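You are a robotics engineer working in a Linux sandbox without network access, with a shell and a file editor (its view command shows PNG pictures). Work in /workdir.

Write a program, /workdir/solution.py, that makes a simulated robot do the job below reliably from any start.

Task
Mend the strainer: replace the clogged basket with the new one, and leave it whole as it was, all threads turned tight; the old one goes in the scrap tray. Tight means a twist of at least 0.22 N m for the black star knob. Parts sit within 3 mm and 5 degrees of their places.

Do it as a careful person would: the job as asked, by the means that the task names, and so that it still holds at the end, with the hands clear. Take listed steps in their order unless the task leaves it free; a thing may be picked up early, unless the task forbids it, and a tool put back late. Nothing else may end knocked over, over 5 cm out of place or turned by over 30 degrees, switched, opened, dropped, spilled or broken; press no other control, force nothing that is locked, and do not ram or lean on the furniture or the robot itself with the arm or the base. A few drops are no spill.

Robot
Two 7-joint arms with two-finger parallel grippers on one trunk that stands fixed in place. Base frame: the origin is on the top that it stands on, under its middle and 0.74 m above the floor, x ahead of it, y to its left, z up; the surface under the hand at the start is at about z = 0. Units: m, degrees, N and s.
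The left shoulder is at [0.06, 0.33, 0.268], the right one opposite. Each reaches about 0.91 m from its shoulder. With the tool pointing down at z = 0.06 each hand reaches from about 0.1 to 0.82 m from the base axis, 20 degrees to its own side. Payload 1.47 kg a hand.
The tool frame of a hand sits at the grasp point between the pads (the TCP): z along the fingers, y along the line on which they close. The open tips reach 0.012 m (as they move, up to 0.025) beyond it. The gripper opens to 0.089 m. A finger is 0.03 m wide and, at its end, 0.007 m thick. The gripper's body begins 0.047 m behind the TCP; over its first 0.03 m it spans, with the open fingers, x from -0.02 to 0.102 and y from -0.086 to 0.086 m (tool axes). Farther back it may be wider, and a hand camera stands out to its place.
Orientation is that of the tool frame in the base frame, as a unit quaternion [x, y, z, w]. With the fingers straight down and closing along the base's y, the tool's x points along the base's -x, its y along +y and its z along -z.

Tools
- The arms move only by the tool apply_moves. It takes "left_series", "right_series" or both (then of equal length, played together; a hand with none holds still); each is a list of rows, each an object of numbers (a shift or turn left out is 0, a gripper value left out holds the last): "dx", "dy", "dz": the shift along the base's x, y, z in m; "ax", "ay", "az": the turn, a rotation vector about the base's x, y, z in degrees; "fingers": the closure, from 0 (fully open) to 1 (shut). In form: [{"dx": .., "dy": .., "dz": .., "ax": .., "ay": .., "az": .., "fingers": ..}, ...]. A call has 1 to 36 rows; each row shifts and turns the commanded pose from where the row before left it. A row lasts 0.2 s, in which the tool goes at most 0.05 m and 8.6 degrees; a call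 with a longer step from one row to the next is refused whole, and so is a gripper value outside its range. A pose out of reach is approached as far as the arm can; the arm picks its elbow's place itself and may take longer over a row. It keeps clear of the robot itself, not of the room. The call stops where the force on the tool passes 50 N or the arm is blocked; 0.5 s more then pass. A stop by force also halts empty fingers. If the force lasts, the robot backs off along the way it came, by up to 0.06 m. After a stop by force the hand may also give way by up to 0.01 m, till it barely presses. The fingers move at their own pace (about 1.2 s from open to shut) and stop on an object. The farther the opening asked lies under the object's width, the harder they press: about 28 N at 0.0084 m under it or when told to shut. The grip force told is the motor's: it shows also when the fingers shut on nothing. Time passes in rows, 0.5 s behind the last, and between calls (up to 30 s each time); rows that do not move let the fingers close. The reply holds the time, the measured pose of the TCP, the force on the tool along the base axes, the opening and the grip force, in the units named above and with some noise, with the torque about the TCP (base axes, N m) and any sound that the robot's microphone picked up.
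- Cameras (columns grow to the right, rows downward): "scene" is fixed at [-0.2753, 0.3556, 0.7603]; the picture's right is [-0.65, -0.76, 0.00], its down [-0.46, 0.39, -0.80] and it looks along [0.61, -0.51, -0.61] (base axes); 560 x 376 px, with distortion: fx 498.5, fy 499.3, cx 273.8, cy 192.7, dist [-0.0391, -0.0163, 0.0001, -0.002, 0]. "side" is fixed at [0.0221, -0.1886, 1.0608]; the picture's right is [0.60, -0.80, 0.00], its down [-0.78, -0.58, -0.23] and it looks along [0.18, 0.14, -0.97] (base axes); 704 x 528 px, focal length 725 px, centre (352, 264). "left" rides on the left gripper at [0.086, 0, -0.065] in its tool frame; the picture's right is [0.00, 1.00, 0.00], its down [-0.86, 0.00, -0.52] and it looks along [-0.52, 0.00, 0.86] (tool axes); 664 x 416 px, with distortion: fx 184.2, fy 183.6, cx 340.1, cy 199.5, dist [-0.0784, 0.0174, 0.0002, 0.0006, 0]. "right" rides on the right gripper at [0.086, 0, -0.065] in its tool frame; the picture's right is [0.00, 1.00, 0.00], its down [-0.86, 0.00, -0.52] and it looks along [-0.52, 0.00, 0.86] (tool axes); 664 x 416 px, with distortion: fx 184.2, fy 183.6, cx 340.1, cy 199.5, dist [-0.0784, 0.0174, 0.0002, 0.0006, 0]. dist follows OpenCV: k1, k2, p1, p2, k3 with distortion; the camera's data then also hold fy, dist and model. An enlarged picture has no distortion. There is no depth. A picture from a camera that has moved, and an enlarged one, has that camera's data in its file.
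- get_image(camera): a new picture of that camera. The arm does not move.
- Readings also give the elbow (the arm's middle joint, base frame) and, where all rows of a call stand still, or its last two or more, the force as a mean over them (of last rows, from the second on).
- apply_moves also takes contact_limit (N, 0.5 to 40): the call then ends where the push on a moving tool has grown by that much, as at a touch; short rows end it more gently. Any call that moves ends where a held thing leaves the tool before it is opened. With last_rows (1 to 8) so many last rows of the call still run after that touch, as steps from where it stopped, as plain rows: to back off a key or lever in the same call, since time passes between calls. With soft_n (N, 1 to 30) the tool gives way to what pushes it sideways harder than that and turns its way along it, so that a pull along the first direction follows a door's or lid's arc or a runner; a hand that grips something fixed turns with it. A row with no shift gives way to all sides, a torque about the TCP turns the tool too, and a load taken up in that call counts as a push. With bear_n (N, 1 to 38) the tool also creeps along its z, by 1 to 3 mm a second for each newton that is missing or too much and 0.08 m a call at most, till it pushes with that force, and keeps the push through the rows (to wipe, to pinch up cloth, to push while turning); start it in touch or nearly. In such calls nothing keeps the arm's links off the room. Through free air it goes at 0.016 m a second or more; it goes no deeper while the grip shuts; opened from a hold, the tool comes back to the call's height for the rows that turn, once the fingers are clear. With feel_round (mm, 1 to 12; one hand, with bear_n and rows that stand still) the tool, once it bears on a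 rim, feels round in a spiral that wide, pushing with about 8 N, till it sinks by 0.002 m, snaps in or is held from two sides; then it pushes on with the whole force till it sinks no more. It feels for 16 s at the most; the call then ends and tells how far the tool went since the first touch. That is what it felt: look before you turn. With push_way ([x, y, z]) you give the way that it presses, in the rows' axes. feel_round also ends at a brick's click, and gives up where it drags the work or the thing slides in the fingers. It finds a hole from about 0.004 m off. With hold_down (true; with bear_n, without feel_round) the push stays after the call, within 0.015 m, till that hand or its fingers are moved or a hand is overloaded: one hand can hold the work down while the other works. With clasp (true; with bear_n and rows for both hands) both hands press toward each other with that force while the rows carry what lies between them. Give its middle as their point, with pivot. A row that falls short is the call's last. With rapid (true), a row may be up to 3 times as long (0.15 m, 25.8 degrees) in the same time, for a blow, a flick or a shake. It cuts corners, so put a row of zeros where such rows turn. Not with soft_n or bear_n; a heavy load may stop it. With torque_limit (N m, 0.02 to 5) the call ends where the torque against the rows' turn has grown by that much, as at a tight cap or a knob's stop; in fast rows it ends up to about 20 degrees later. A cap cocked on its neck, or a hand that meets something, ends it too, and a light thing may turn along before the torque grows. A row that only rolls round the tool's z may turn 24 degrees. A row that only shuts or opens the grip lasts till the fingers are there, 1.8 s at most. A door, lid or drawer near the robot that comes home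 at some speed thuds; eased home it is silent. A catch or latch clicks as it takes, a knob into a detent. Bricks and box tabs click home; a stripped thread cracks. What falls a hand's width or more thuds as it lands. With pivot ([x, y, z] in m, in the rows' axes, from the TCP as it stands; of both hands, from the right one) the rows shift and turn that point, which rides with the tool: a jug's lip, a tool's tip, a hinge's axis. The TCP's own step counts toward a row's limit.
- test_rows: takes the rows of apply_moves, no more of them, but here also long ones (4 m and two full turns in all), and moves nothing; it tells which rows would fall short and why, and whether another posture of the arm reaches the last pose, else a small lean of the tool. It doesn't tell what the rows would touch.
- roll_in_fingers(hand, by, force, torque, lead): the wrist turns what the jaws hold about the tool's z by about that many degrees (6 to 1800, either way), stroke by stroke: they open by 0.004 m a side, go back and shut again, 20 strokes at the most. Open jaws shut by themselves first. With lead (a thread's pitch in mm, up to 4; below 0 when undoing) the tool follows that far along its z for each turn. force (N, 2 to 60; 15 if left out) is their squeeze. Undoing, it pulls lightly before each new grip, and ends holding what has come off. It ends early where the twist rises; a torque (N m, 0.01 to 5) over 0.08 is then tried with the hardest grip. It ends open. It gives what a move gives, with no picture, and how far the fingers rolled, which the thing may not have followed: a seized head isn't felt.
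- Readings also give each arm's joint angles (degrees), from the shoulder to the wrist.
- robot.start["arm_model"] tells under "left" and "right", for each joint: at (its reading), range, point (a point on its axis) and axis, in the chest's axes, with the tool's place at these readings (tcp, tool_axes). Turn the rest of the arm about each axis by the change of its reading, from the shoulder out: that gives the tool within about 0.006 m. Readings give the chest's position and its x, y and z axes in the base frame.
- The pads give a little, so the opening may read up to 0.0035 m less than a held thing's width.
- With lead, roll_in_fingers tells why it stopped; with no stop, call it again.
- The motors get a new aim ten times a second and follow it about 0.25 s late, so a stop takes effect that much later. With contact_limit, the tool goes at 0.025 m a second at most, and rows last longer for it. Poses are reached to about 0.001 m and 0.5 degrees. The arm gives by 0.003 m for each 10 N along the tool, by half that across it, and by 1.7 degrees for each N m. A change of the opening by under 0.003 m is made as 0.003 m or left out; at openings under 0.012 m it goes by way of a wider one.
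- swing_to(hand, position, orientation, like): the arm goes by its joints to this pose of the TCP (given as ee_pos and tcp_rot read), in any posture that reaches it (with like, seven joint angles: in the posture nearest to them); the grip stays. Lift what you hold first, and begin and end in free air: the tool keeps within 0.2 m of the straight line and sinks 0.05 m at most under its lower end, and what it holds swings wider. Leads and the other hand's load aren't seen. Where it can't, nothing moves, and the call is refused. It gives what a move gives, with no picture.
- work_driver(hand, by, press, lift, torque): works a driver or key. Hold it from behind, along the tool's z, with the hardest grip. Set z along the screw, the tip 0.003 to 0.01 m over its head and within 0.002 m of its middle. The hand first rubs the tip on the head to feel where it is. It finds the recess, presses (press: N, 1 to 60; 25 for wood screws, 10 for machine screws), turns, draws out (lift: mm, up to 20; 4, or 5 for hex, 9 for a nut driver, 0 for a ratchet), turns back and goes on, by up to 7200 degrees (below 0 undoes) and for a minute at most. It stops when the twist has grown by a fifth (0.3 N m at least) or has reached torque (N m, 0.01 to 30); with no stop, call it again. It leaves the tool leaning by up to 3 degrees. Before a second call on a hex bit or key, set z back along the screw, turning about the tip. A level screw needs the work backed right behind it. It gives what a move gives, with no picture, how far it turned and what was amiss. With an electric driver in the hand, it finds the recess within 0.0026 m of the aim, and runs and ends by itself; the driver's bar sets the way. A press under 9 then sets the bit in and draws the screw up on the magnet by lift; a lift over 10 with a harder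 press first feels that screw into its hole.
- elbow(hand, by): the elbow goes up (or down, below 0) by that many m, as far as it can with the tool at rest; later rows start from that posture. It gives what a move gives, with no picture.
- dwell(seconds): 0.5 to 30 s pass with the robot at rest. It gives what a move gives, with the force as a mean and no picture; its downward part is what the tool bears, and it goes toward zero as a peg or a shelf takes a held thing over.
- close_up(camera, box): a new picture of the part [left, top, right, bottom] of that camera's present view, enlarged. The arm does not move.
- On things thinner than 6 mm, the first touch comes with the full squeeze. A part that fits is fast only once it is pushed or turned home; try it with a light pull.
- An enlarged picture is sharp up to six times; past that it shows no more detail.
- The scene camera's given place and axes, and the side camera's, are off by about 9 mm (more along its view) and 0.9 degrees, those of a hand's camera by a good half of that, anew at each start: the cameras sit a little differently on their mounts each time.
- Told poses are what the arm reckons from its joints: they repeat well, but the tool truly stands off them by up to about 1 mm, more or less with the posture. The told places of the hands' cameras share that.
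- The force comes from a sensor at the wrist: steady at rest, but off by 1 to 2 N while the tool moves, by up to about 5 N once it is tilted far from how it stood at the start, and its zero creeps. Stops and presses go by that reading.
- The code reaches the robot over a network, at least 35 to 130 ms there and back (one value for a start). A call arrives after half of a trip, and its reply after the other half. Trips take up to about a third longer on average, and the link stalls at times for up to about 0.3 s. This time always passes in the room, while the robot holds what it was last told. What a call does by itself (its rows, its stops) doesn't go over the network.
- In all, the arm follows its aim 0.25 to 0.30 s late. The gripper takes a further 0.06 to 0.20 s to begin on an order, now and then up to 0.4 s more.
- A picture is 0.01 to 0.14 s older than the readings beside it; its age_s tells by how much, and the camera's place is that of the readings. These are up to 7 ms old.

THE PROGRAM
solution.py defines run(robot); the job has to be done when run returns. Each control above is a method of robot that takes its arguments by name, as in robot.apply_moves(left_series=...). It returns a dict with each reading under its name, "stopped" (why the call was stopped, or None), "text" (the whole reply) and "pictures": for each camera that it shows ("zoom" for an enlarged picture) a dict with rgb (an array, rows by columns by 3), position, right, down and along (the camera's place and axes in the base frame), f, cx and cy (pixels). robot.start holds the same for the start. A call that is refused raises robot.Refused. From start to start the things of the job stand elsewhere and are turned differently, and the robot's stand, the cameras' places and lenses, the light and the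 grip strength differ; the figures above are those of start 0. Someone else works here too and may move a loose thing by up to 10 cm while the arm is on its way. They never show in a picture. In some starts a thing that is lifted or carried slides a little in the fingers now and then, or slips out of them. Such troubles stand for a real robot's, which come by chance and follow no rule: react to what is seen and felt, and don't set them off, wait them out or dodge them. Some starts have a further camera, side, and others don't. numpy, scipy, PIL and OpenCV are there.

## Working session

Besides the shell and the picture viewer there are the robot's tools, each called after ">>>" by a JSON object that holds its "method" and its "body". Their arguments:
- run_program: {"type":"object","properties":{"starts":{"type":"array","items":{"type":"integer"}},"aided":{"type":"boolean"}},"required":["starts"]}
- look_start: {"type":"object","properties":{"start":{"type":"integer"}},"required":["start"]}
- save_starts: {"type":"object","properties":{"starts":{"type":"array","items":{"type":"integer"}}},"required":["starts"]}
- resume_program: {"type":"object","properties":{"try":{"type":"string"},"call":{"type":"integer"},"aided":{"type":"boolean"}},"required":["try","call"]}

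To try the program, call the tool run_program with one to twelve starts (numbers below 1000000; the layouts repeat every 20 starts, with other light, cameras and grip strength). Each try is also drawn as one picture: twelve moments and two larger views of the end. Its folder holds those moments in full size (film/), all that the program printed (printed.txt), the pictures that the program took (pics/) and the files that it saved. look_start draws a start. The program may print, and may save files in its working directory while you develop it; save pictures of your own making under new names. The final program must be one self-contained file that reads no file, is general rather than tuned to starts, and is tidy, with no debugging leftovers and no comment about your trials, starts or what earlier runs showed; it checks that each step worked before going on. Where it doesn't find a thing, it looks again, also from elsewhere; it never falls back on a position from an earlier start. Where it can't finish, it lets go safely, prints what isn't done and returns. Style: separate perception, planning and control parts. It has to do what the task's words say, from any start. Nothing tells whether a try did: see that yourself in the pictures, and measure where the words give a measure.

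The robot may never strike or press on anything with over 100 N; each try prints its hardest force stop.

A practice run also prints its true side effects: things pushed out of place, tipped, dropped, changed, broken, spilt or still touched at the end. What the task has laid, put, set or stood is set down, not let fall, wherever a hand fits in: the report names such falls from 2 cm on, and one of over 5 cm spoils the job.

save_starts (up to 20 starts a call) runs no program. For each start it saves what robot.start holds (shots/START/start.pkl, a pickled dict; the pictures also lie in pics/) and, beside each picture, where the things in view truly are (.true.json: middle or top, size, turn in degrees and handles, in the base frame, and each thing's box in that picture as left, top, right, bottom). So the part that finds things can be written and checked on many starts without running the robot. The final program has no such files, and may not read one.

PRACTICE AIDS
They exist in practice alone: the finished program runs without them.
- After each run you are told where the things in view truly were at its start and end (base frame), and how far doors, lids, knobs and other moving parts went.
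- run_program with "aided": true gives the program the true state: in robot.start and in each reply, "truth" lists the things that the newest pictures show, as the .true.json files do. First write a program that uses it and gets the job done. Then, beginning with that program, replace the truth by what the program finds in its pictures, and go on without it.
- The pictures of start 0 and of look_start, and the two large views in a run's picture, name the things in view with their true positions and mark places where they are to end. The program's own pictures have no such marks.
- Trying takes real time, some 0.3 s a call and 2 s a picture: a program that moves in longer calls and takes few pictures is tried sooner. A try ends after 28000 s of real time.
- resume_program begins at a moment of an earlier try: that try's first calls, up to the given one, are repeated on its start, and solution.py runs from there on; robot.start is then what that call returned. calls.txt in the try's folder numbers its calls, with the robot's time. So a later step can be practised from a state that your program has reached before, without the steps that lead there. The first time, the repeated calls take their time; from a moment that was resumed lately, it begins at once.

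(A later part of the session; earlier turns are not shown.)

```bash
cd /workdir && cat src/3_planning.py
```

```text
# ----------------------------------------------------------------------------------------------
# Planning: grips, places and routes. Choices are lists of (cost, tool pose), the cheapest first.
# ----------------------------------------------------------------------------------------------

FLANGE, WRIST_OFFSET, UPPER_ARM, FOREARM, LINK_RADIUS = 0.247, 0.076, 0.298, 0.351, 0.06
TRUNK_FRONT = 0.1
TWIST_RANGE = 160
LEAN_RANGE = (-30, 60)
LEANS = (0, -15, 15, -30, 30, 45, 60)
SELF_RIGHTING = 20
ALL_YAWS = np.arange(0, 360, 15)
HEADROOM = 0.025
LOOKOUT_HEIGHT, SWING_HEIGHT = 0.30, 0.42
IMPOSSIBLE = 100
REGRIP_COST, DRAG_COST, NOVELTY_COST = 2.5, 2.0, 2.0
DRAG_LIFT = 0.003
WORST_CROWDING = 14


def cheapest_first(choices):
    return sorted((choice for choice in choices if choice[0] < IMPOSSIBLE), key=lambda choice: choice[0])


def least_cost(choices):
    return choices[0][0] if choices else IMPOSSIBLE


def effort(start, end):
    """A small cost that favours the nearer of two choices that are otherwise alike."""
    return level_distance(start.p, end.p) + np.linalg.norm(turn_between(start.R, end.R)) / 400


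def kinship(one, other):
    """The cost of turning the hand as it was turned at a bump, or only of closing along the same line."""
    angle, parallel = np.linalg.norm(turn_between(one, other)), abs(one[:, 1] @ other[:, 1])
    return 2 * ramp(angle, 70, 20) + 3 * ramp(parallel, 0.7, 0.95)


def novelty(holds, tool):
    """The cost of holding a part otherwise than before at that place, so that it goes back as it came off."""
    turns = [abs(wrap(old.yaw - tool.yaw)) for old in holds if level_distance(old.p, tool.p) < 0.02]
    return NOVELTY_COST * (min(turns, default=0) > 7)


@cache
def hand_points(gap):
    """Points on the outside of the hand (tool frame); the first eight are the finger tips."""
    tip, both = finger_tip(gap), np.array([-1, 1])
    return np.vstack([lattice(0.012 * both, [*gap / 2 * both, *(gap / 2 + 0.008) * both], [tip]),
                      lattice(0.018 * both, (gap / 2 + 0.035) * both, [tip - 0.035]),
                      lattice(0.02 * both, steps(0.084, 0.021), [-0.047]),
                      lattice([0.05, 0.075, 0.1], 0.02 * both, [-0.047]),
                      lattice([0.1], 0.02 * both, [-0.09]),
                      *[0.045 * CIRCLE[::4] - back * UP for back in (0.09, 0.14, 0.19, 0.24)]])


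@cache
def outline_points(kind):
    edges = shape_of(kind).edges[:, :3]
    outline = np.unique(np.round(edges / 0.012), axis=0, return_index=True)[1]
    return edges[outline[::1 + len(outline) // 60]]


def loaded_points(part, held):
    return np.vstack([hand_points(opening_for(part.grip_width)), held(outline_points(part.kind))])


def arm_points(shoulder, positions, rotation):
    """For each TCP position, points under the arm's links, and how far the wrist is from the shoulder."""
    axis = rotation[:, 2]
    flange = positions - FLANGE * axis - shoulder
    wrist = flange - WRIST_OFFSET * unit(flange - (flange @ axis)[:, None] * axis)
    stretch = np.linalg.norm(wrist, axis=1, keepdims=True)
    along = np.clip((UPPER_ARM ** 2 - FOREARM ** 2 + stretch ** 2) / (2 * stretch), -UPPER_ARM, UPPER_ARM)
    way = unit(wrist)
    elbow = along * way + np.sqrt(UPPER_ARM ** 2 - along ** 2) * unit(UP - way[:, 2:] * way)
    links = [0.7 * elbow] + [elbow + share * (wrist - elbow) for share in np.linspace(0, 1, 8)]
    return np.stack(links, axis=1) + shoulder - LINK_RADIUS * UP, stretch[:, 0]


@cache
def robot_body(side):
    """The trunk, this arm's pedestal and the other arm at rest."""
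    return [(Shape(drum(0.03, 0, 0.6, ANY)), Pose())] + [
        (Shape(drum(*((0.06, 0, 0.33) if name == side else (0.11, 0, 1.0)), ANY)), Pose(shoulder * (1 - UP)))
        for name, shoulder in SHOULDERS.items()]


def home_pose(side):
    return tool_pose(SHOULDERS[side] * [1, 0.9, 0] + [0.27, 0, SWING_HEIGHT], 0)


def contorted(side, tool, joints, elbow):
    """Whether the arm has left the posture that the plans count on: wrist bent down, elbow high."""
    planned = arm_points(SHOULDERS[side], tool.p[None], tool.R)[0][0, 1] + LINK_RADIUS * UP
    return joints[5] < 0 or elbow[2] < planned[2] - 0.06


def swing_starts(side, tool):
    """High poses from which the arm may swing home by its joints."""
    home, above = home_pose(side).p, tool.at_height(SWING_HEIGHT).p
    return [(0, tool_pose(place, yaw, lean)) for place in (home, above, (home + above) / 2)
            for yaw, lean in ((0, 0), (tool.yaw, 0), (tool.yaw, tool.lean))]


def standing(pose):
    return pose.tilt < 20


def lying(pose):
    return 20 <= pose.tilt <= 160


def grip_width(part, pose):
    return part.grip_width if standing(pose) or part is BAR else 2 * part.radius


def opening_for(width):
    return min(round(width + 0.025, 3), FULL_GAP)


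def open_gap(part, pose):
    return opening_for(grip_width(part, pose))


def grip_pose(part, pose, yaw, lean=0):
    """The tool pose that has the part between the pads, with the tips clear of what it rests on."""
    rotation = tool_pose(0 * UP, yaw, lean).R
    height, depth = (part.grip, PAD_MIDDLE) if standing(pose) else (part.waist, PAD_MIDDLE / 2)
    tool = Pose(pose(height * UP) - depth * rotation[:, 2], rotation)
    floor = pose(shape_of(part.kind).edges[:, :3])[:, 2].min() + part.ledge * standing(pose)
    return tool.raised(max(0, floor + 0.002 - tool(hand_points(grip_width(part, pose))[:8])[:, 2].min()))


def upright_lean(held):
    """The lean of the tool at which the held part is upright."""
    return np.degrees(np.arctan2(held.axis[0], -held.axis[2]))


def way_to_set_down(part, held):
    """The tool's lean, and the part's tilt thereafter, for the most upright way in which it stays."""
    wanted = upright_lean(held)
    for tilt in (0, *FALLEN_TILTS.get(part.kind, ())):
        lean = wanted - np.sign(wanted) * tilt
        if abs(lean - np.clip(lean, *LEAN_RANGE)) < SELF_RIGHTING:
            break
    return np.clip(lean, *LEAN_RANGE), tilt


def squared_in_hand(part, pose, tool):
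    """The part's pose in the tool frame once the fingers have shut on it and centred it."""
    held, height = tool.inverse() @ pose, part.grip if standing(pose) else part.waist
    return Pose(held(height * UP) * [1, 0, 1], tool_pose(0 * UP, 0, upright_lean(held)).R.T) @ Pose(-height * UP)


def seat_yaws(part, site):
    """The tool's yaws over the strainer: along the bar, or with the hand between the studs."""
    return site.yaw + (np.array([0, 180]) if part is BAR else np.arange(45, 360, 90))


def grip_yaws(part, pose):
    if lying(pose):
        return heading(pose.axis) + np.array([0, 180])
    return ALL_YAWS if part.kind in ROUND_KINDS else pose.yaw + np.arange(0, 360, 180 if part is BAR else 60)


def grip_options(part, pose, yaws, leans):
    """The grips on a part; those with which a fallen one can be set upright come cheaper."""
    for yaw, lean in product(yaws, leans):
        tool = grip_pose(part, pose, yaw, lean)
        held = tool.inverse() @ pose
        final_lean, tilt = way_to_set_down(part, held)
        yield abs(lean) / 40 + (abs(upright_lean(held) - final_lean) + tilt) / 20, tool


def spare_holds(part, pose):
    """Other ways to pinch a lying part, towards its ends or end to end: (tool pose, width)."""
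    yaws, points = grip_yaws(part, pose), pose(shape_of(part.kind).edges[:, :3])
    tools = [grip_pose(part, pose, yaw).shifted(offset * toward(yaw)) for yaw in yaws for offset in steps(0.072, 0.018)]
    for tool in tools + [grip_pose(part, pose, yaw + 90, lean) for yaw in yaws for lean in LEANS]:
        x, y, _ = tool.inverse()(points).T
        middle, whole = y[np.abs(x) < 0.008], y[np.abs(x) < 0.018]
        if len(middle) and np.ptp(whole) < min(np.ptp(middle) + 0.003, FULL_GAP - 0.012):
            yield tool.shifted(tool.R[:, 1] * (whole.max() + whole.min()) / 2), np.ptp(whole)


class Planner:
    """Weighs the poses and routes of one arm among the obstacles."""
    MARGINS = {0.005: 3.0, 0.02: 1.0, 0.04: 0.3}

    def __init__(self, ground, things, side):
        self.ground, self.side, self.shoulder = ground, side, SHOULDERS[side]
        self.top = np.maximum(ground.height, ground.relief(things))
        solid = np.maximum(self.top, ground.relief(robot_body(side)))
        self.maps = [(self.grown(solid, margin), weight) for margin, weight in self.MARGINS.items()]

    def grown(self, heights, margin):
        size = 2 * round(margin / self.ground.CELL) + 1
        return cv2.dilate(heights, cv2.getStructuringElement(cv2.MORPH_ELLIPSE, (size, size)))

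    def azimuth(self, position):
        return heading((position - self.shoulder).T)

    def strain(self, positions, rotation, links, stretch):
        """For each TCP position, the cost of nearing the arm's limits, the other arm or the room behind."""
        elbow, wrist = links[:, 1], links[:, -1]
        hinge = unit(np.cross(UP, wrist - self.shoulder))
        bend = np.degrees(np.arctan2(np.sum(np.cross(wrist - elbow, rotation[:, 2]) * hinge, axis=1),
                                     (wrist - elbow) @ rotation[:, 2]))
        elbow_back = np.sum((self.shoulder - elbow) * np.cross(hinge, UP), axis=1)
        other_shoulder = self.shoulder * [1, -1, 1]
        apart = np.linalg.norm((positions - FLANGE * rotation[:, 2] - other_shoulder)[:, :2], axis=1)
        twist = np.abs(wrap(heading(rotation[:, 0]) - self.azimuth(positions)))
        return (2 * ramp(stretch, 0.59, 0.645) ** 2 + 8 * ramp(stretch, 0.22, 0.1) + 4 * ramp(bend, 35, 10)
                + 10 * ramp(elbow_back, 0.15, 0.2) + 8 * ramp(apart, 0.23, 0.195) + twist / 500
                + IMPOSSIBLE * ((stretch > 0.642) | (twist > TWIST_RANGE)))

    def costs(self, positions, rotation, points):
        """For each TCP position, the cost of crowding the obstacles, of strain, and of repeating a bump."""
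        links, stretch = arm_points(self.shoulder, positions, rotation)
        body = np.concatenate([positions[:, None] + points @ rotation.T, links], axis=1)
        cells = self.ground.cells(body)
        crowding = sum(weight * np.sqrt(ramp(heights[cells] - body[..., 2], 0.001, 0.02).sum(axis=1))
                       for heights, weight in self.maps)
        repeats = sum((np.linalg.norm(positions - bump.p, axis=1) < 0.025) * kinship(bump.R, rotation)
                      for bump in self.ground.bumps)
        return (crowding + IMPOSSIBLE * (crowding > WORST_CROWDING) + repeats
                + self.strain(positions, rotation, links, stretch))

    def cost(self, tool, points):
        return self.costs(tool.p[None], tool.R, points)[0]

    def grips(self, part, pose, yaws, leans):
        hand = hand_points(open_gap(part, pose))
        options = grip_options(part, pose, yaws, leans)
        return cheapest_first((cost + self.cost(tool, hand), tool) for cost, tool in options)

    def access(self, part, places):
        """The cost of gripping the part from straight above, if it stood at each of the places."""
        tools, hand = [grip_pose(part, Pose(), yaw) for yaw in ALL_YAWS[::2]], hand_points(open_gap(part, Pose()))
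        return np.min([self.costs(places + tool.p, tool.R, hand) for tool in tools], axis=0).clip(0, WORST_CROWDING)

    def drags(self, part, pose):
        """Ways to draw a part to where it can be gripped, with the cost of that: (cost, tool pose, width, shift)."""
        shifts = np.array([length * toward(angle) for length in (0.03, 0.06, 0.1) for angle in range(0, 360, 30)])
        grips = np.min([cost + self.costs(tool.p + shifts, tool.R, hand_points(open_gap(part, pose)))
                        for cost, tool in grip_options(part, pose, grip_yaws(part, pose), LEANS)], axis=0)
        choices = []
        for tool, width in spare_holds(part, pose):
            hand = hand_points(opening_for(width))
            moving = np.vstack([hand, (tool.inverse() @ pose)(outline_points(part.kind))])
            way = sum(self.costs(tool.p + DRAG_LIFT * UP + shifts * k / 3, tool.R, moving) for k in (1, 2, 3)) / 6
            total = self.cost(tool, hand) + abs(tool.lean) / 40 + way + 5 * np.linalg.norm(shifts, axis=1) + grips
            choices.append((total.min(), tool, width, shifts[total.argmin()]))
        return cheapest_first(choices)

    def placings(self, part, held, places, costs, yaws):
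        """The tool poses that set the held part down at the places: upright, or ready to be set so."""
        (lean, tilt), points, choices = way_to_set_down(part, held), loaded_points(part, held), []
        for yaw in yaws:
            rotation = tool_pose(0 * UP, yaw, lean).R
            rest = resting(shape_of(part.kind), rotation @ held.R)
            positions = places + rest.p - rotation @ held.p
            total = costs + self.costs(positions, rotation, points)
            if tilt:
                again = grip_pose(part, rest, heading(rest.axis), LEAN_RANGE[0])
                total += np.minimum(self.costs(places + again.p, again.R, hand_points(FULL_GAP)), WORST_CROWDING)
            choices += [(total[i], Pose(positions[i], rotation)) for i in np.argsort(total)[:1]]
        return cheapest_first(choices)

    def room(self, places):
        """How far the bare table reaches round each place."""
        return ndimage.distance_transform_edt(self.top < 0.01)[self.ground.cells(places)] * self.ground.CELL

    def lookouts(self, point, twist):
        """Tool poses from which the camera looks down on the point, as nearly as the arm gets there."""
        offsets = lattice(steps(0.36, 0.04), steps(0.36, 0.04), [0])
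        positions = np.array([point[0], point[1], LOOKOUT_HEIGHT]) + offsets
        unseen = self.grown(self.ground.height, 0.02) > self.ground.LEVELS[-1]
        points, choices = hand_points(FULL_GAP), []
        for extra in (0, -30, 30):
            rotation = tool_pose(0 * UP, self.azimuth(point) + twist + extra).R
            over_unseen = unseen[self.ground.cells(positions[:, None] + points @ rotation.T)].any(axis=1)
            total = self.costs(positions, rotation, points) + 25 * np.linalg.norm(offsets, axis=1) + 8 * over_unseen
            choices += [(total[i] + abs(extra) / 60, Pose(positions[i], rotation)) for i in np.argsort(total)[:40:8]]
        return cheapest_first(choices)

    def strokes(self, knob, pose):
        """The spans of yaw through which the hand can turn a knob: (cost, lowest yaw, span)."""
        azimuth = self.azimuth(pose.p)
        yaws = azimuth + wrap(pose.yaw - azimuth, 60) + steps(180, 10)
        costs = np.array([self.cost(grip_pose(knob, pose, yaw), hand_points(open_gap(knob, pose)))
                          + IMPOSSIBLE * (abs(yaw - azimuth) > TWIST_RANGE) for yaw in yaws])
        return cheapest_first((costs[i:i + 1 + span // 10].max() + (240 - span) / 80, yaws[i], span)
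                              for span in (240, 180, 120) for i in range(0, len(yaws) - span // 10, 6))

    def routes(self, start, end, points):
        """Ways to a clear height over the end, each of them a lift and a flight that keeps low.

        A leaning hand comes upright for a long twist.
        """
        first, last = (np.array([self.azimuth(tool.p), level_distance(tool.p, self.shoulder),
                                 wrap(tool.yaw - self.azimuth(tool.p)), tool.lean]) for tool in (start, end))
        count = 2 + int(level_distance(start.p, end.p) / 0.02 + np.abs(last - first)[2:].max() / 8)
        even = np.linspace(0, 1, count)
        early, late = np.clip(2 * even, 0, 1), np.clip(2 * even - 1, 0, 1)
        heights, choices = self.grown(self.top, 0.025), []
        for travel, turning, penalty in ((even, even, 0), (late, early, 0.5), (early, late, 0.5)):
            values = first + (last - first) * np.column_stack([travel, travel, turning, turning])
            values[:, 3] *= 1 - ramp(abs(last[2] - first[2]), 45, 100) * ramp(np.abs(turning - 0.5), 0.5, 0.2)
            poses = [tool_pose(self.shoulder * (1 - UP) + radius * toward(azimuth), azimuth + twist, lean)
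                     for azimuth, radius, twist, lean in values]
            needs = np.array([(heights[self.ground.cells(body)] - body[:, 2]).max() + HEADROOM
                              for body in (pose(points) for pose in poses)])
            needs = np.maximum(needs, start.p[2] + even * min(end.p[2] - start.p[2], 0))
            needs[-1] = max(needs[-1], end.p[2])
            apart = np.abs(np.subtract.outer(np.arange(count), np.arange(count)))
            levels = (needs - 0.03 * np.maximum(apart - 1, 0)).max(axis=1)
            flight = [pose.at_height(level) for pose, level in zip(poses, levels)]
            cost = penalty + 10 * levels.mean() + max(self.cost(pose, points) % IMPOSSIBLE for pose in flight)
            choices.append((cost, [[start.at_height(levels[0])], [*flight, end.at_height(needs[-1])]]))
        return [legs for _, legs in cheapest_first(choices)]


class Goal:
    """Where a part is to be set down and by which hands.

    The tool may lean by max_lean for it, and the part may touch down too early by slack.
    """
    sides, yaws, max_lean, slack = tuple(SHOULDERS), ALL_YAWS, 180, 0.012

    def __init__(self, scene, part):
        self.scene, self.part, self.misses, self.stopovers = scene, part, 0, []

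    @property
    def regrip_cost(self):
        return REGRIP_COST * (1 + len(self.stopovers))

    def obstacles(self):
        return self.scene.things(self.part)

    def note_miss(self, tool, place):
        self.misses += 1
        self.scene.ground.bumps.append(tool)

    def wants_new_grip(self):
        """After two misses with one grip, the part is better set down and taken anew."""
        wanted = self.misses >= 2
        self.misses *= not wanted
        return wanted

    def placings(self, side, held):
        if side not in self.sides or abs(upright_lean(held)) > self.max_lean:
            return []
        planner = Planner(self.scene.ground, self.obstacles(), side)
        return planner.placings(self.part, held, *self.places(planner), self.yaws)

    def prospects(self):
        """The cost of setting the part down, for each hand and lean that it may be taken with."""
        return {(side, lean): abs(lean) / 40 + least_cost(self.placings(
            side, grip_pose(self.part, Pose(), 0, lean).inverse())) for side in SHOULDERS for lean in LEANS}

    def direct_placings(self, side, held):
        """The placings that are no worse than taking the part anew in another way."""
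        limit = min(self.prospects().values()) + self.regrip_cost
        return cheapest_first((cost + novelty(self.scene.holds[self.part], tool), tool)
                              for cost, tool in self.placings(side, held) if cost < limit)


class SeatGoal(Goal):
    max_lean, slack = 12, 0.0025

    def __init__(self, scene, part, side):
        super().__init__(scene, part)
        self.sides, self.yaws, self.place = (side,), seat_yaws(part, scene.site), scene.seat(part).p

    def obstacles(self):
        return self.scene.things(self.part, strainer=False)

    def places(self, planner):
        return self.place[None], np.zeros(1)

    def reached(self):
        return self.part in self.scene.felt_home and self.scene.seated(self.part)


class StudGoal(SeatGoal):
    """A knob goes on where the thread begins, with the wrist wound up for the first stroke."""
    max_lean = 3

    def __init__(self, scene, knob, side, yaw):
        super().__init__(scene, knob, side)
        self.yaws, self.place[2] = [yaw], THREAD_START


class TrayGoal(Goal):
    max_lean = 50

    def places(self, planner):
        offsets = lattice(steps(0.03, 0.015), steps(0.02, 0.01), [TRAY_FLOOR])
        return self.scene.poses[TRAY](offsets), 20 * np.linalg.norm(offsets, axis=1)

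    def obstacles(self):
        return self.scene.things(self.part, TRAY)

    def reached(self):
        middle = self.scene.poses[self.part](self.part.height / 2 * UP)
        return self.scene.over_tray(middle, -0.015) and middle[2] < TRAY_SIZE[2] + 0.01


class TableGoal(Goal):
    """A free place near the strainer, from which these hands can take the part again."""

    def __init__(self, scene, part, takers, tried=()):
        super().__init__(scene, part)
        self.takers, self.tried = takers, tried

    def places(self, planner):
        places = self.scene.site(lattice(steps(0.36, 0.02), steps(0.36, 0.02), [0]))
        room = planner.room(places) - min(self.part.radius, 0.06)
        distance = np.linalg.norm(places - self.scene.seat(self.part).p * (1 - UP), axis=1)
        barred = self.scene.over_tray(places) | (places[:, 0] < TRUNK_FRONT)
        costs = 6 * distance + 6 * ramp(room, 0.06, 0) ** 2 + IMPOSSIBLE * barred
        for side in self.takers:
            reach = np.linalg.norm((places - SHOULDERS[side])[:, :2], axis=1)
            costs += 3 * ramp(reach, 0.58, 0.70) + 3 * ramp(reach, 0.32, 0.22)
        for place in self.tried:
            costs += 3 * ramp(np.linalg.norm(places - place, axis=1), 0.12, 0.04)
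        best = np.argsort(costs)[:300]
        others = [Planner(self.scene.ground, self.obstacles(), side) for side in self.takers if side != planner.side]
        return places[best], costs[best] + sum(other.access(self.part, places[best]) for other in others)

    def note_miss(self, tool, place):
        self.scene.ground.block(Shape(drum(self.part.radius, 0, 0.04, ANY)), Pose(place))

    def prospects(self):
        return dict.fromkeys(product(SHOULDERS, LEANS), 0)

    def direct_placings(self, side, held):
        return self.placings(side, held)

    def reached(self):
        return not self.scene.on_strainer(self.part)


def choose_grips(scene, part, goal, sides, busy_side):
    """The hand to take the part with, and its grips, with a view to where the part has to go."""
    pose, mounted = scene.poses[part], scene.on_strainer(part)
    prospects = goal.prospects()
    by_regrip = min(prospects.values()) + goal.regrip_cost
    yaws, leans = (seat_yaws(part, scene.site), [0]) if mounted else (grip_yaws(part, pose), LEANS)
    choices = {}
    for side in sides:
        planner = Planner(scene.ground, scene.things(part, strainer=not mounted), side)
        choices[side] = cheapest_first(
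            (cost + (side != busy_side) + novelty(scene.holds[part], tool)
             + min(prospects[side, round(tool.lean)], by_regrip) * standing(pose), tool)
            for cost, tool in planner.grips(part, pose, yaws, leans))
    side = min(sides, key=lambda name: least_cost(choices[name]))
    return side, choices[side]


def choose_drags(scene, part, busy_side):
    """The ways to draw a part clear that beat gripping it where it is: (cost, side, tool pose, width, shift)."""
    pose = scene.poses[part]
    if scene.on_strainer(part) or not (lying(pose) or part is BAR):
        return []
    planners = [Planner(scene.ground, scene.things(part), side) for side in SHOULDERS]
    at_once = min(least_cost(planner.grips(part, pose, grip_yaws(part, pose), LEANS)) for planner in planners)
    return cheapest_first((cost + (planner.side != busy_side), planner.side, *drag) for planner in planners
                          for cost, *drag in planner.drags(part, pose) if cost + DRAG_COST < at_once)


def choose_main_side(scene):
    """The hand that works on the strainer."""
    def cost(side):
        planner = Planner(scene.ground, scene.things(strainer=False), side)
        total = sum(least_cost(planner.strokes(knob, scene.seat(knob))) for knob in KNOBS)
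        total += least_cost(planner.grips(OLD_BASKET, scene.seat(OLD_BASKET), seat_yaws(OLD_BASKET, scene.site), [0]))
        for part in {NEW_BASKET, TRAY} & set(scene.poses):
            planner = Planner(scene.ground, scene.things(part), side)
            total += min(least_cost(planner.grips(NEW_BASKET, scene.poses[part], ALL_YAWS, [0])), REGRIP_COST)
        return total

    return min(SHOULDERS, key=cost)


def search_lookouts(centre):
    """(point, twist) for a search that begins at the centre and widens."""
    return [(centre, twist) for twist in (0, 130, -130)] + [
        (centre + 0.25 * toward(angle), twist) for angle in range(0, 360, 90) for twist in (-80, 80)]
```

```bash
cd /workdir && cat src/4_control.py && cat dev/hooks.py && cat dev/ev.sh dev/lg.sh && ls runs | tail -15
```

```text
# ----------------------------------------------------------------------------------------------
# Control: one arm with its gripper and camera
# ----------------------------------------------------------------------------------------------

MAX_ROWS = 36
FREE_STEP, CARRY_STEP, FEEL_STEP = 0.03, 0.02, 0.004
TURN_STEP, ROLL_STEP = 8.2, 24
ROLLING_GAP = 0.046
FREE_FORCE, MAX_KNOCKS = 16, 2
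STILL = {}


def rows_along(poses, step, turn_step=TURN_STEP):
    """Rows that lead through the poses at an even pace."""
    changes = np.array([np.r_[b.p - a.p, turn_between(a.R, b.R)] for a, b in zip(poses, poses[1:])])
    spans = np.linalg.norm(changes.reshape(-1, 2, 3) / [[step], [turn_step]], axis=2).max(axis=1)
    ends = np.cumsum(spans + 1e-9)
    rows, before = [], poses[0]
    for mark in np.linspace(0, ends[-1], int(ends[-1]) + 2)[1:]:
        i = min(np.searchsorted(ends, mark), len(ends) - 1)
        change = changes[i] * (1 - (ends[i] - mark) / (spans[i] + 1e-9))
        pose = Pose(poses[i].p + change[:3], turn(change[3:]) @ poses[i].R)
        values = np.r_[pose.p - before.p, turn_between(before.R, pose.R)]
        rows.append(dict(zip(('dx', 'dy', 'dz', 'ax', 'ay', 'az'), values.tolist())))
        before = pose
    return rows


def roll_rows(angle, rise=0.0):
    count = max(1, int(np.ceil(abs(angle) / ROLL_STEP)))
    return [{'az': float(angle / count), 'dz': float(rise / count)}] * count


def fingers_row(gap):
    return {'fingers': float(np.clip(1 - gap / FULL_GAP, 0, 1))}


class Arm:
    def __init__(self, robot, side):
        self.robot, self.side, self.reply = robot, side, robot.start
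        self.lens, self.calibrated = Lens(), False
        self.first_view = self.as_view(robot.start['pictures'][side])
        self.load = self.held = None
        self.knocks = 0

    def reading(self, name):
        return np.array(self.reply[f'{self.side}_{name}'], float)

    @property
    def tool(self):
        return Pose(self.reading('ee_pos'), Rotation.from_quat(self.reading('tcp_rot')).as_matrix())

    @property
    def gap(self):
        return float(self.reading('finger_gap'))

    @property
    def contorted(self):
        return contorted(self.side, self.tool, self.reading('joint angles'), self.reading('elbow'))

    def as_view(self, picture):
        return View(picture, self.lens, self.tool, self.gap)

    def view(self):
        return self.as_view(self.robot.get_image(camera=self.side)['pictures'][self.side])

    def zoom(self, points, margin):
        """An enlarged picture of the points with a margin (m) round them."""
        sample = self.first_view
        pixels = sample.project(points, self.tool @ sample.tool.inverse() @ sample.camera)
        low, high = np.clip(pixels.min(axis=0), 0, sample.size), np.clip(pixels.max(axis=0), 0, sample.size)
        pad = margin * sample.focal[0] / np.linalg.norm(points.mean(axis=0) - self.tool(0.08 * toward(0) - 0.06 * UP))
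        half = sample.size / 2 * np.clip(((high - low + 2 * pad) / sample.size).max(), 1 / 6, 1)
        middle = np.clip((low + high) / 2, half, sample.size - half)
        box = np.rint(np.r_[middle - half, middle + half]).astype(int).tolist()
        return self.as_view(self.robot.close_up(camera=self.side, box=box)['pictures']['zoom'])

    def play(self, rows, **limits):
        """Runs the rows, and tells whether one of the limits given ended them."""
        for first in range(0, len(rows), MAX_ROWS):
            self.reply = self.robot.apply_moves(**{f'{self.side}_series': rows[first:first + MAX_ROWS]}, **limits)
            stop = self.reply['stopped'] or ''
            if self.load and ('left the tool' in stop or self.gap < 0.005):
                raise Lost(self.load)
            if limits and stop:
                return True
            self.knocks += 'passed its limit' in stop
            if stop and self.knocks > MAX_KNOCKS:
                raise Trouble('the hand keeps running into something')
            if stop or 'out of reach' in self.reply['text']:
                raise Halted(stop or 'a pose was out of reach')
        return False

    def reaches(self, poses):
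        """Whether the arm could go through these poses."""
        rows = next(rows for rows in (rows_along([self.tool, *poses], 0.03 * k, 12 * k) for k in range(1, 20))
                    if len(rows) <= MAX_ROWS)
        try:
            return 'would fall short' not in self.robot.test_rows(**{f'{self.side}_series': rows})['text']
        except self.robot.Refused:
            return False

    def follow(self, legs, gap=None):
        """Goes through each list of poses in turn; the fingers take up the gap after the first."""
        rows, start = [], self.tool
        for leg in legs:
            rows += rows_along([start, *leg], CARRY_STEP if self.load else FREE_STEP)
            rows.append(STILL if gap is None else fingers_row(gap))
            start = leg[-1]
        self.play(rows)
        for _ in range(2):
            tool = self.tool
            if np.linalg.norm(self.reading('wrist_force')) > FREE_FORCE:
                raise Halted('the hand met something on its way')
            if np.linalg.norm(start.p - tool.p) > 4e-4 or np.linalg.norm(turn_between(tool.R, start.R)) > 0.3:
                self.play(rows_along([tool, start], CARRY_STEP))

    def feel_to(self, pose, force):
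        """Goes slowly to the pose, and tells whether a touch ended the move."""
        return self.play(rows_along([self.tool, pose], FEEL_STEP), contact_limit=force)

    def feel_round(self):
        """Bears lightly on the rim that the load has met, and circles till it sinks in."""
        self.play([STILL, STILL], bear_n=6, feel_round=2.5)

    def set_gap(self, gap):
        self.play([fingers_row(gap)])

    def regrip(self, angle, position):
        """Lets go of a knob, rolls back round it by the angle and grips it again at the position."""
        pose = tool_pose(position, self.tool.yaw + angle)
        self.play([fingers_row(ROLLING_GAP), *roll_rows(angle)])
        self.play([*rows_along([self.tool, pose], FEEL_STEP), STILL, fingers_row(0)])

    def release(self, gap):
        self.load = self.held = None
        self.set_gap(gap)

    def swing(self, pose, joints):
        try:
            self.reply = self.robot.swing_to(hand=self.side, position=pose.p.tolist(), like=joints,
                                             orientation=Rotation.from_matrix(pose.R).as_quat().tolist())
        except self.robot.Refused as refusal:
            raise Setback(f'the {self.side} arm could not swing: {refusal}') from refusal

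    def swing_home(self):
        self.swing(home_pose(self.side), [0, -20, 0, 120, 0, 80, 0])

    def swing_to_rest(self):
        """Stands the arm upright over its shoulder, out of the other's way."""
        self.swing(tool_pose(SHOULDERS[self.side] + [0.111, 0, 0.897], 0, 155), [0, -10, 0, 35, 0, 0, 0])


# ---- dev hooks (not in the final file) ----
import time as _time, pickle as _pickle, traceback as _tb
np.set_printoptions(precision=4, suppress=True, linewidth=220)
_LOG = open('log.txt', 'w'); _S = dict(n=0, t=0, truth=[], robot=None, depth=0)
def _log(*a): print(f"{_S['n']:4d} {_S['t']:6.1f}", ' ' * _S['depth'], *a, file=_LOG, flush=True)
_NAMES = {'knob': 'knob', 'bar': 'clamp bar', 'bell': 'bell', 'plug': 'plug', 'old basket': 'clogged', 'new basket': 'new basket', 'tray': 'tray'}
class _Spy:
    def __init__(s, r): s._r = r; s.start = r.start; s.Refused = r.Refused
    def __getattr__(s, name):
        def call(**k):
            _S['n'] += 1
            try: r = getattr(s._r, name)(**k)
            except s._r.Refused as e: _log('REFUSED', name, str(e)[:200]); raise
            if r.get('clock') is not None: _S['t'] = r['clock']
            if 'truth' in r and r.get('pictures'): _S['truth'] = r['truth']
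            ex = [l for l in r['text'].split('\n') if any(w in l for w in ('out of reach', 'fall short', 'sound', 'heard'))]
            if r.get('stopped') or ex: _log('  .', name, (r.get('stopped') or '')[:110], '|', ' / '.join(ex)[:170])
            return r
        return call
def _err(kind, pose):
    L = [t for t in _S['truth'] if _NAMES[kind] in t['name'] and 'centre' in t]
    if not L: return ''
    h = {'knob': .022, 'bar': .012, 'bell': .108, 'plug': .035, 'tray': .04}.get(kind, .072); c = pose(h / 2 * UP)
    t = min(L, key=lambda t: np.linalg.norm(c - t['centre']))
    return f"err {((c - t['centre']) * 1000).round(1)} ttilt {t['tilt']}"
def _ps(p): return f'{p.p} yaw {p.yaw:.0f} tilt {p.tilt:.0f}'
def _wrapf(name, after):
    f = globals()[name]
    def g(*a, **k):
        t = _time.process_time(); r = f(*a, **k); after(r, _time.process_time() - t, *a, **k); return r
    globals()[name] = g
def _vs(view):
    pic, lens, tool, gap = view.source
    return dict(pic=pic, mount=(lens.mount.p, lens.mount.R), table=lens.table_colour, tool=(tool.p, tool.R), gap=gap)
def _save(tag, kind, pose, views, **more):
    w = _S['w']; sc = w.scene
    _pickle.dump(dict(kind=kind, pose=(pose.p, pose.R), views=[_vs(v) for v in views], truth=_S['truth'], site=(sc.site.p, sc.site.R), part=_S.get('part'),
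        ground=(sc.ground.height * 500).astype(np.uint8), poses={p.name: (q.p, q.R) for p, q in sc.poses.items()}, load=w.arm.load and w.arm.load.name, **more), open(f"m_{_S['n']}_{tag}.pkl", 'wb'))
_wi = Worker.__init__
def _init(s, robot): _wi(s, robot); _S['w'] = s
Worker.__init__ = _init
_itw = Worker.in_the_way
def _in_the_way(s, part): _S['part'] = part.name; return _itw(s, part)
Worker.in_the_way = _in_the_way
def _a_rest(r, dt, kind, pose, views, others, *a, **k):
    if _S.get('quiet'): return
    _log('  rest', kind, f'{r[0]:.2f}', _ps(r[1]), _err(kind, r[1]))
    if r[0] < .45: _save('rest', kind, pose, views)
def _a_held(r, dt, kind, held, view, others):
    _log('  held', kind, f'{r[0]:.2f}', 'moved', ((r[1].p - held.p) * 1000).round(1), f'lean {upright_lean(r[1]):.1f}', _err(kind, view.tool @ r[1]))
    if r[0] < .33: _save('held', kind, held, [view])
_wrapf('measure_resting', _a_rest); _wrapf('measure_held', _a_held)
_idf, _ids = identify, identify_seated
def identify(kind, spot, reach, views, others):
    t = _time.process_time(); _S['quiet'] = 1; r = _idf(kind, spot, reach, views, others); _S['quiet'] = 0
    _log('  identify', kind, f'{_time.process_time() - t:.0f}s', f'{r[0]:.2f}', _ps(r[1]), _err(kind, r[1])); _save('id', kind, Pose(spot), views, reach=reach); return r
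def identify_seated(kind, seat, views, others):
    _S['quiet'] = 1; r = _ids(kind, seat, views, others); _S['quiet'] = 0
    _log('  seated', kind, f'{r[0]:.2f}', _ps(r[1]), _err(kind, r[1])); _save('seat', kind, seat, views); return r
def _a_new(r, dt, view, ground, known, centre, reach):
    _log('  new', [p[:2].round(3).tolist() for p in r[:3]], 'truth', [(t['centre'], t['tilt']) for t in _S['truth'] if _NAMES[{p.name: p for p in (*KNOBS, BAR, BELL, PLUG, OLD_BASKET, NEW_BASKET, TRAY)}[_S['part']].kind] in t['name'] and 'centre' in t])
    _save('new', '', Pose(centre), [view])
_wrapf('newcomers', _a_new)
_wrapf('candidates', lambda r, dt, kind, *a, **k: _log('  cand', kind, f'{dt:.1f}s', [(round(float(s), 2), p.p[:2].round(3).tolist(), round(p.tilt)) for s, p in r[:3]]))
_wrapf('calibrate', lambda r, dt, views, *a: _log('  calib', f'{r[0]:.2f}', _ps(r[1]), (views[0].lens.mount.p * 1000).round(1), _err('bar', r[1].raised(.152))))
_wrapf('choose_drags', lambda r, dt, *a: r and _log('  drags', f'{dt:.1f}s', [(round(float(c), 1), s, round(t.yaw), round(t.lean), round(float(w), 3), d[:2].round(2).tolist()) for c, s, t, w, d in r[:2]]))
_wrapf('choose_main_side', lambda r, dt, *a: _log('  main', r))
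_wrapf('choose_grips', lambda r, dt, *a: _log('  grips', r[0], f'{dt:.1f}s', [(round(float(c), 1), round(t.yaw), round(t.lean)) for c, t in r[1][:3]]))
def _wrapm(cls, name, after=None, before=True):
    f = getattr(cls, name)
    def g(self, *a, **k):
        if before: _log(name, *[getattr(x, 'name', type(x).__name__ if isinstance(x, Goal) else x) for x in a if isinstance(x, (Part, Goal, str))])
        _S['depth'] += 1
        try: r = f(self, *a, **k)
        except (Setback, Trouble) as e:
            if not hasattr(e, 'told'): e.told = 1; _log('!!', type(e).__name__, str(e)[:150])
            raise
        finally: _S['depth'] -= 1
        if after: after(self, r, *a, **k)
        return r
    setattr(cls, name, g)
for _n in ('take_off', 'scrap', 'put_on', 'make_tight', 'search', 'fetch', 'set_down', 'unscrew', 'run_down', 'withdraw', 'let_go', 'calibrate', 'go_home'): _wrapm(Worker, _n)
def _post(a):
    j = a.reading('joint angles'); t = a.tool; d = a.reading('elbow')[2] - arm_points(SHOULDERS[a.side], t.p[None], t.R)[0][0, 1, 2] - .06
    return f'j {j[2]:.0f} {j[4]:.0f} {j[5]:.0f} e {d * 100:.0f}'
_wrapm(Arm, 'feel_round', lambda s, r: _log('  spiral', s.tool.p), False)
_wrapm(Worker, 'fly', lambda s, r, ch, *a, **k: _log('  at', s.arm.side, s.arm.tool.p, f'yaw {s.arm.tool.yaw:.0f} lean {s.arm.tool.lean:.0f}', 'NONE' if r is None else f'cost {[c for c, t in ch if t is r][0]:.1f}', _post(s.arm)), False)
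_wrapm(Worker, 'take', lambda s, r, *a: _log('  gap', s.arm.gap), False)
_wrapm(Worker, 'take_knob', lambda s, r, k, *a, **kw: _log('  stroke', np.round(s.strokes[k])), False)
_wrapm(Arm, 'feel_to', lambda s, r, pose, f: _log('  felt', r, 'dz', round((s.tool.p[2] - pose.p[2]) * 1000, 1), s.reading('wrist_force')), False)
def _a_play(s, r, rows, **k):
    if any(abs(x.get('az', 0)) > 10 or x.get('az') in (-4, -8) or x.get('dz') == .003 for x in rows) and not any('ax' in x for x in rows):
        _log('   ~', s.tool.p, f'{s.tool.yaw:.0f}', s.gap, s.reading('wrist_force'), s.reading('torque'))
_wrapm(Arm, 'play', _a_play, False)
def _a_map(s, r):
    G = s.scene.ground; im = cv2.applyColorMap((np.minimum(G.height / .28, 1) * 255).astype(np.uint8), cv2.COLORMAP_JET); im[G.height == 0] = 200; im[G.relief(s.scene.things()) > 0] = 0
    cv2.imwrite('ground.png', im[::-1, ::-1])
_wrapm(Worker, 'map_table', _a_map, False)
_run = run
def run(robot):
    try: _run(_Spy(robot))
    except Exception as e: _log(_tb.format_exc()); print("CRASH", repr(e)[:100])
    finally: _log('END')
_wrapf('hollowness', lambda r, dt, end, view, others: (_log('  hollow', f'{r:.3f}', 'facing', round(float(end.axis @ unit(view.camera.p - end.p)), 2)), _save('end', '', end, [view])))
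#!/bin/sh
# ev.sh run from to : condensed events
dev/lg.sh $1 $2 $3 ${4:-125} | grep -v ' cand \| grips \|fetch\|let_go\|go_home\|set_down\| felt False\| gap ' | cut -d' ' -f2,4- | sed 's/ j -\?[0-9]* -\?[0-9]* -\?[0-9]* e -\?[0-9]*//; s/the hand met something on its way to/BUMP/; s/was not where it should be//' | head -${5:-45}
#!/bin/sh
# lg.sh run_start from to [width]
grep -v '   ~' /workdir/runs/$1/log.txt | awk -v a=$2 -v b=$3 '$1+0>=a && $1+0<=b && $1 ~ /^[0-9]+$/' | grep -v 'changed by as much' | sed 's/  */ /g; s/the commanded pose.*//; s/right hand/RH/; s/left hand/LH/' | awk '/test_rows/{n++; if(n==1){w=$0; sub(/.*\(row [0-9]*: /,"",w); sub(/;.*/,"",w)}; next} {if(n) printf "   [%d short: %s]\n", n, w; n=0; print}' | cut -c1-${4:-150}
027_start609
027_start610
027_start611
028_start561
028_start563
028_start566
028_start567
028_start569
028_start572
028_start573
028_start574
028_start575
028_start577
028_start578
028_start579
```

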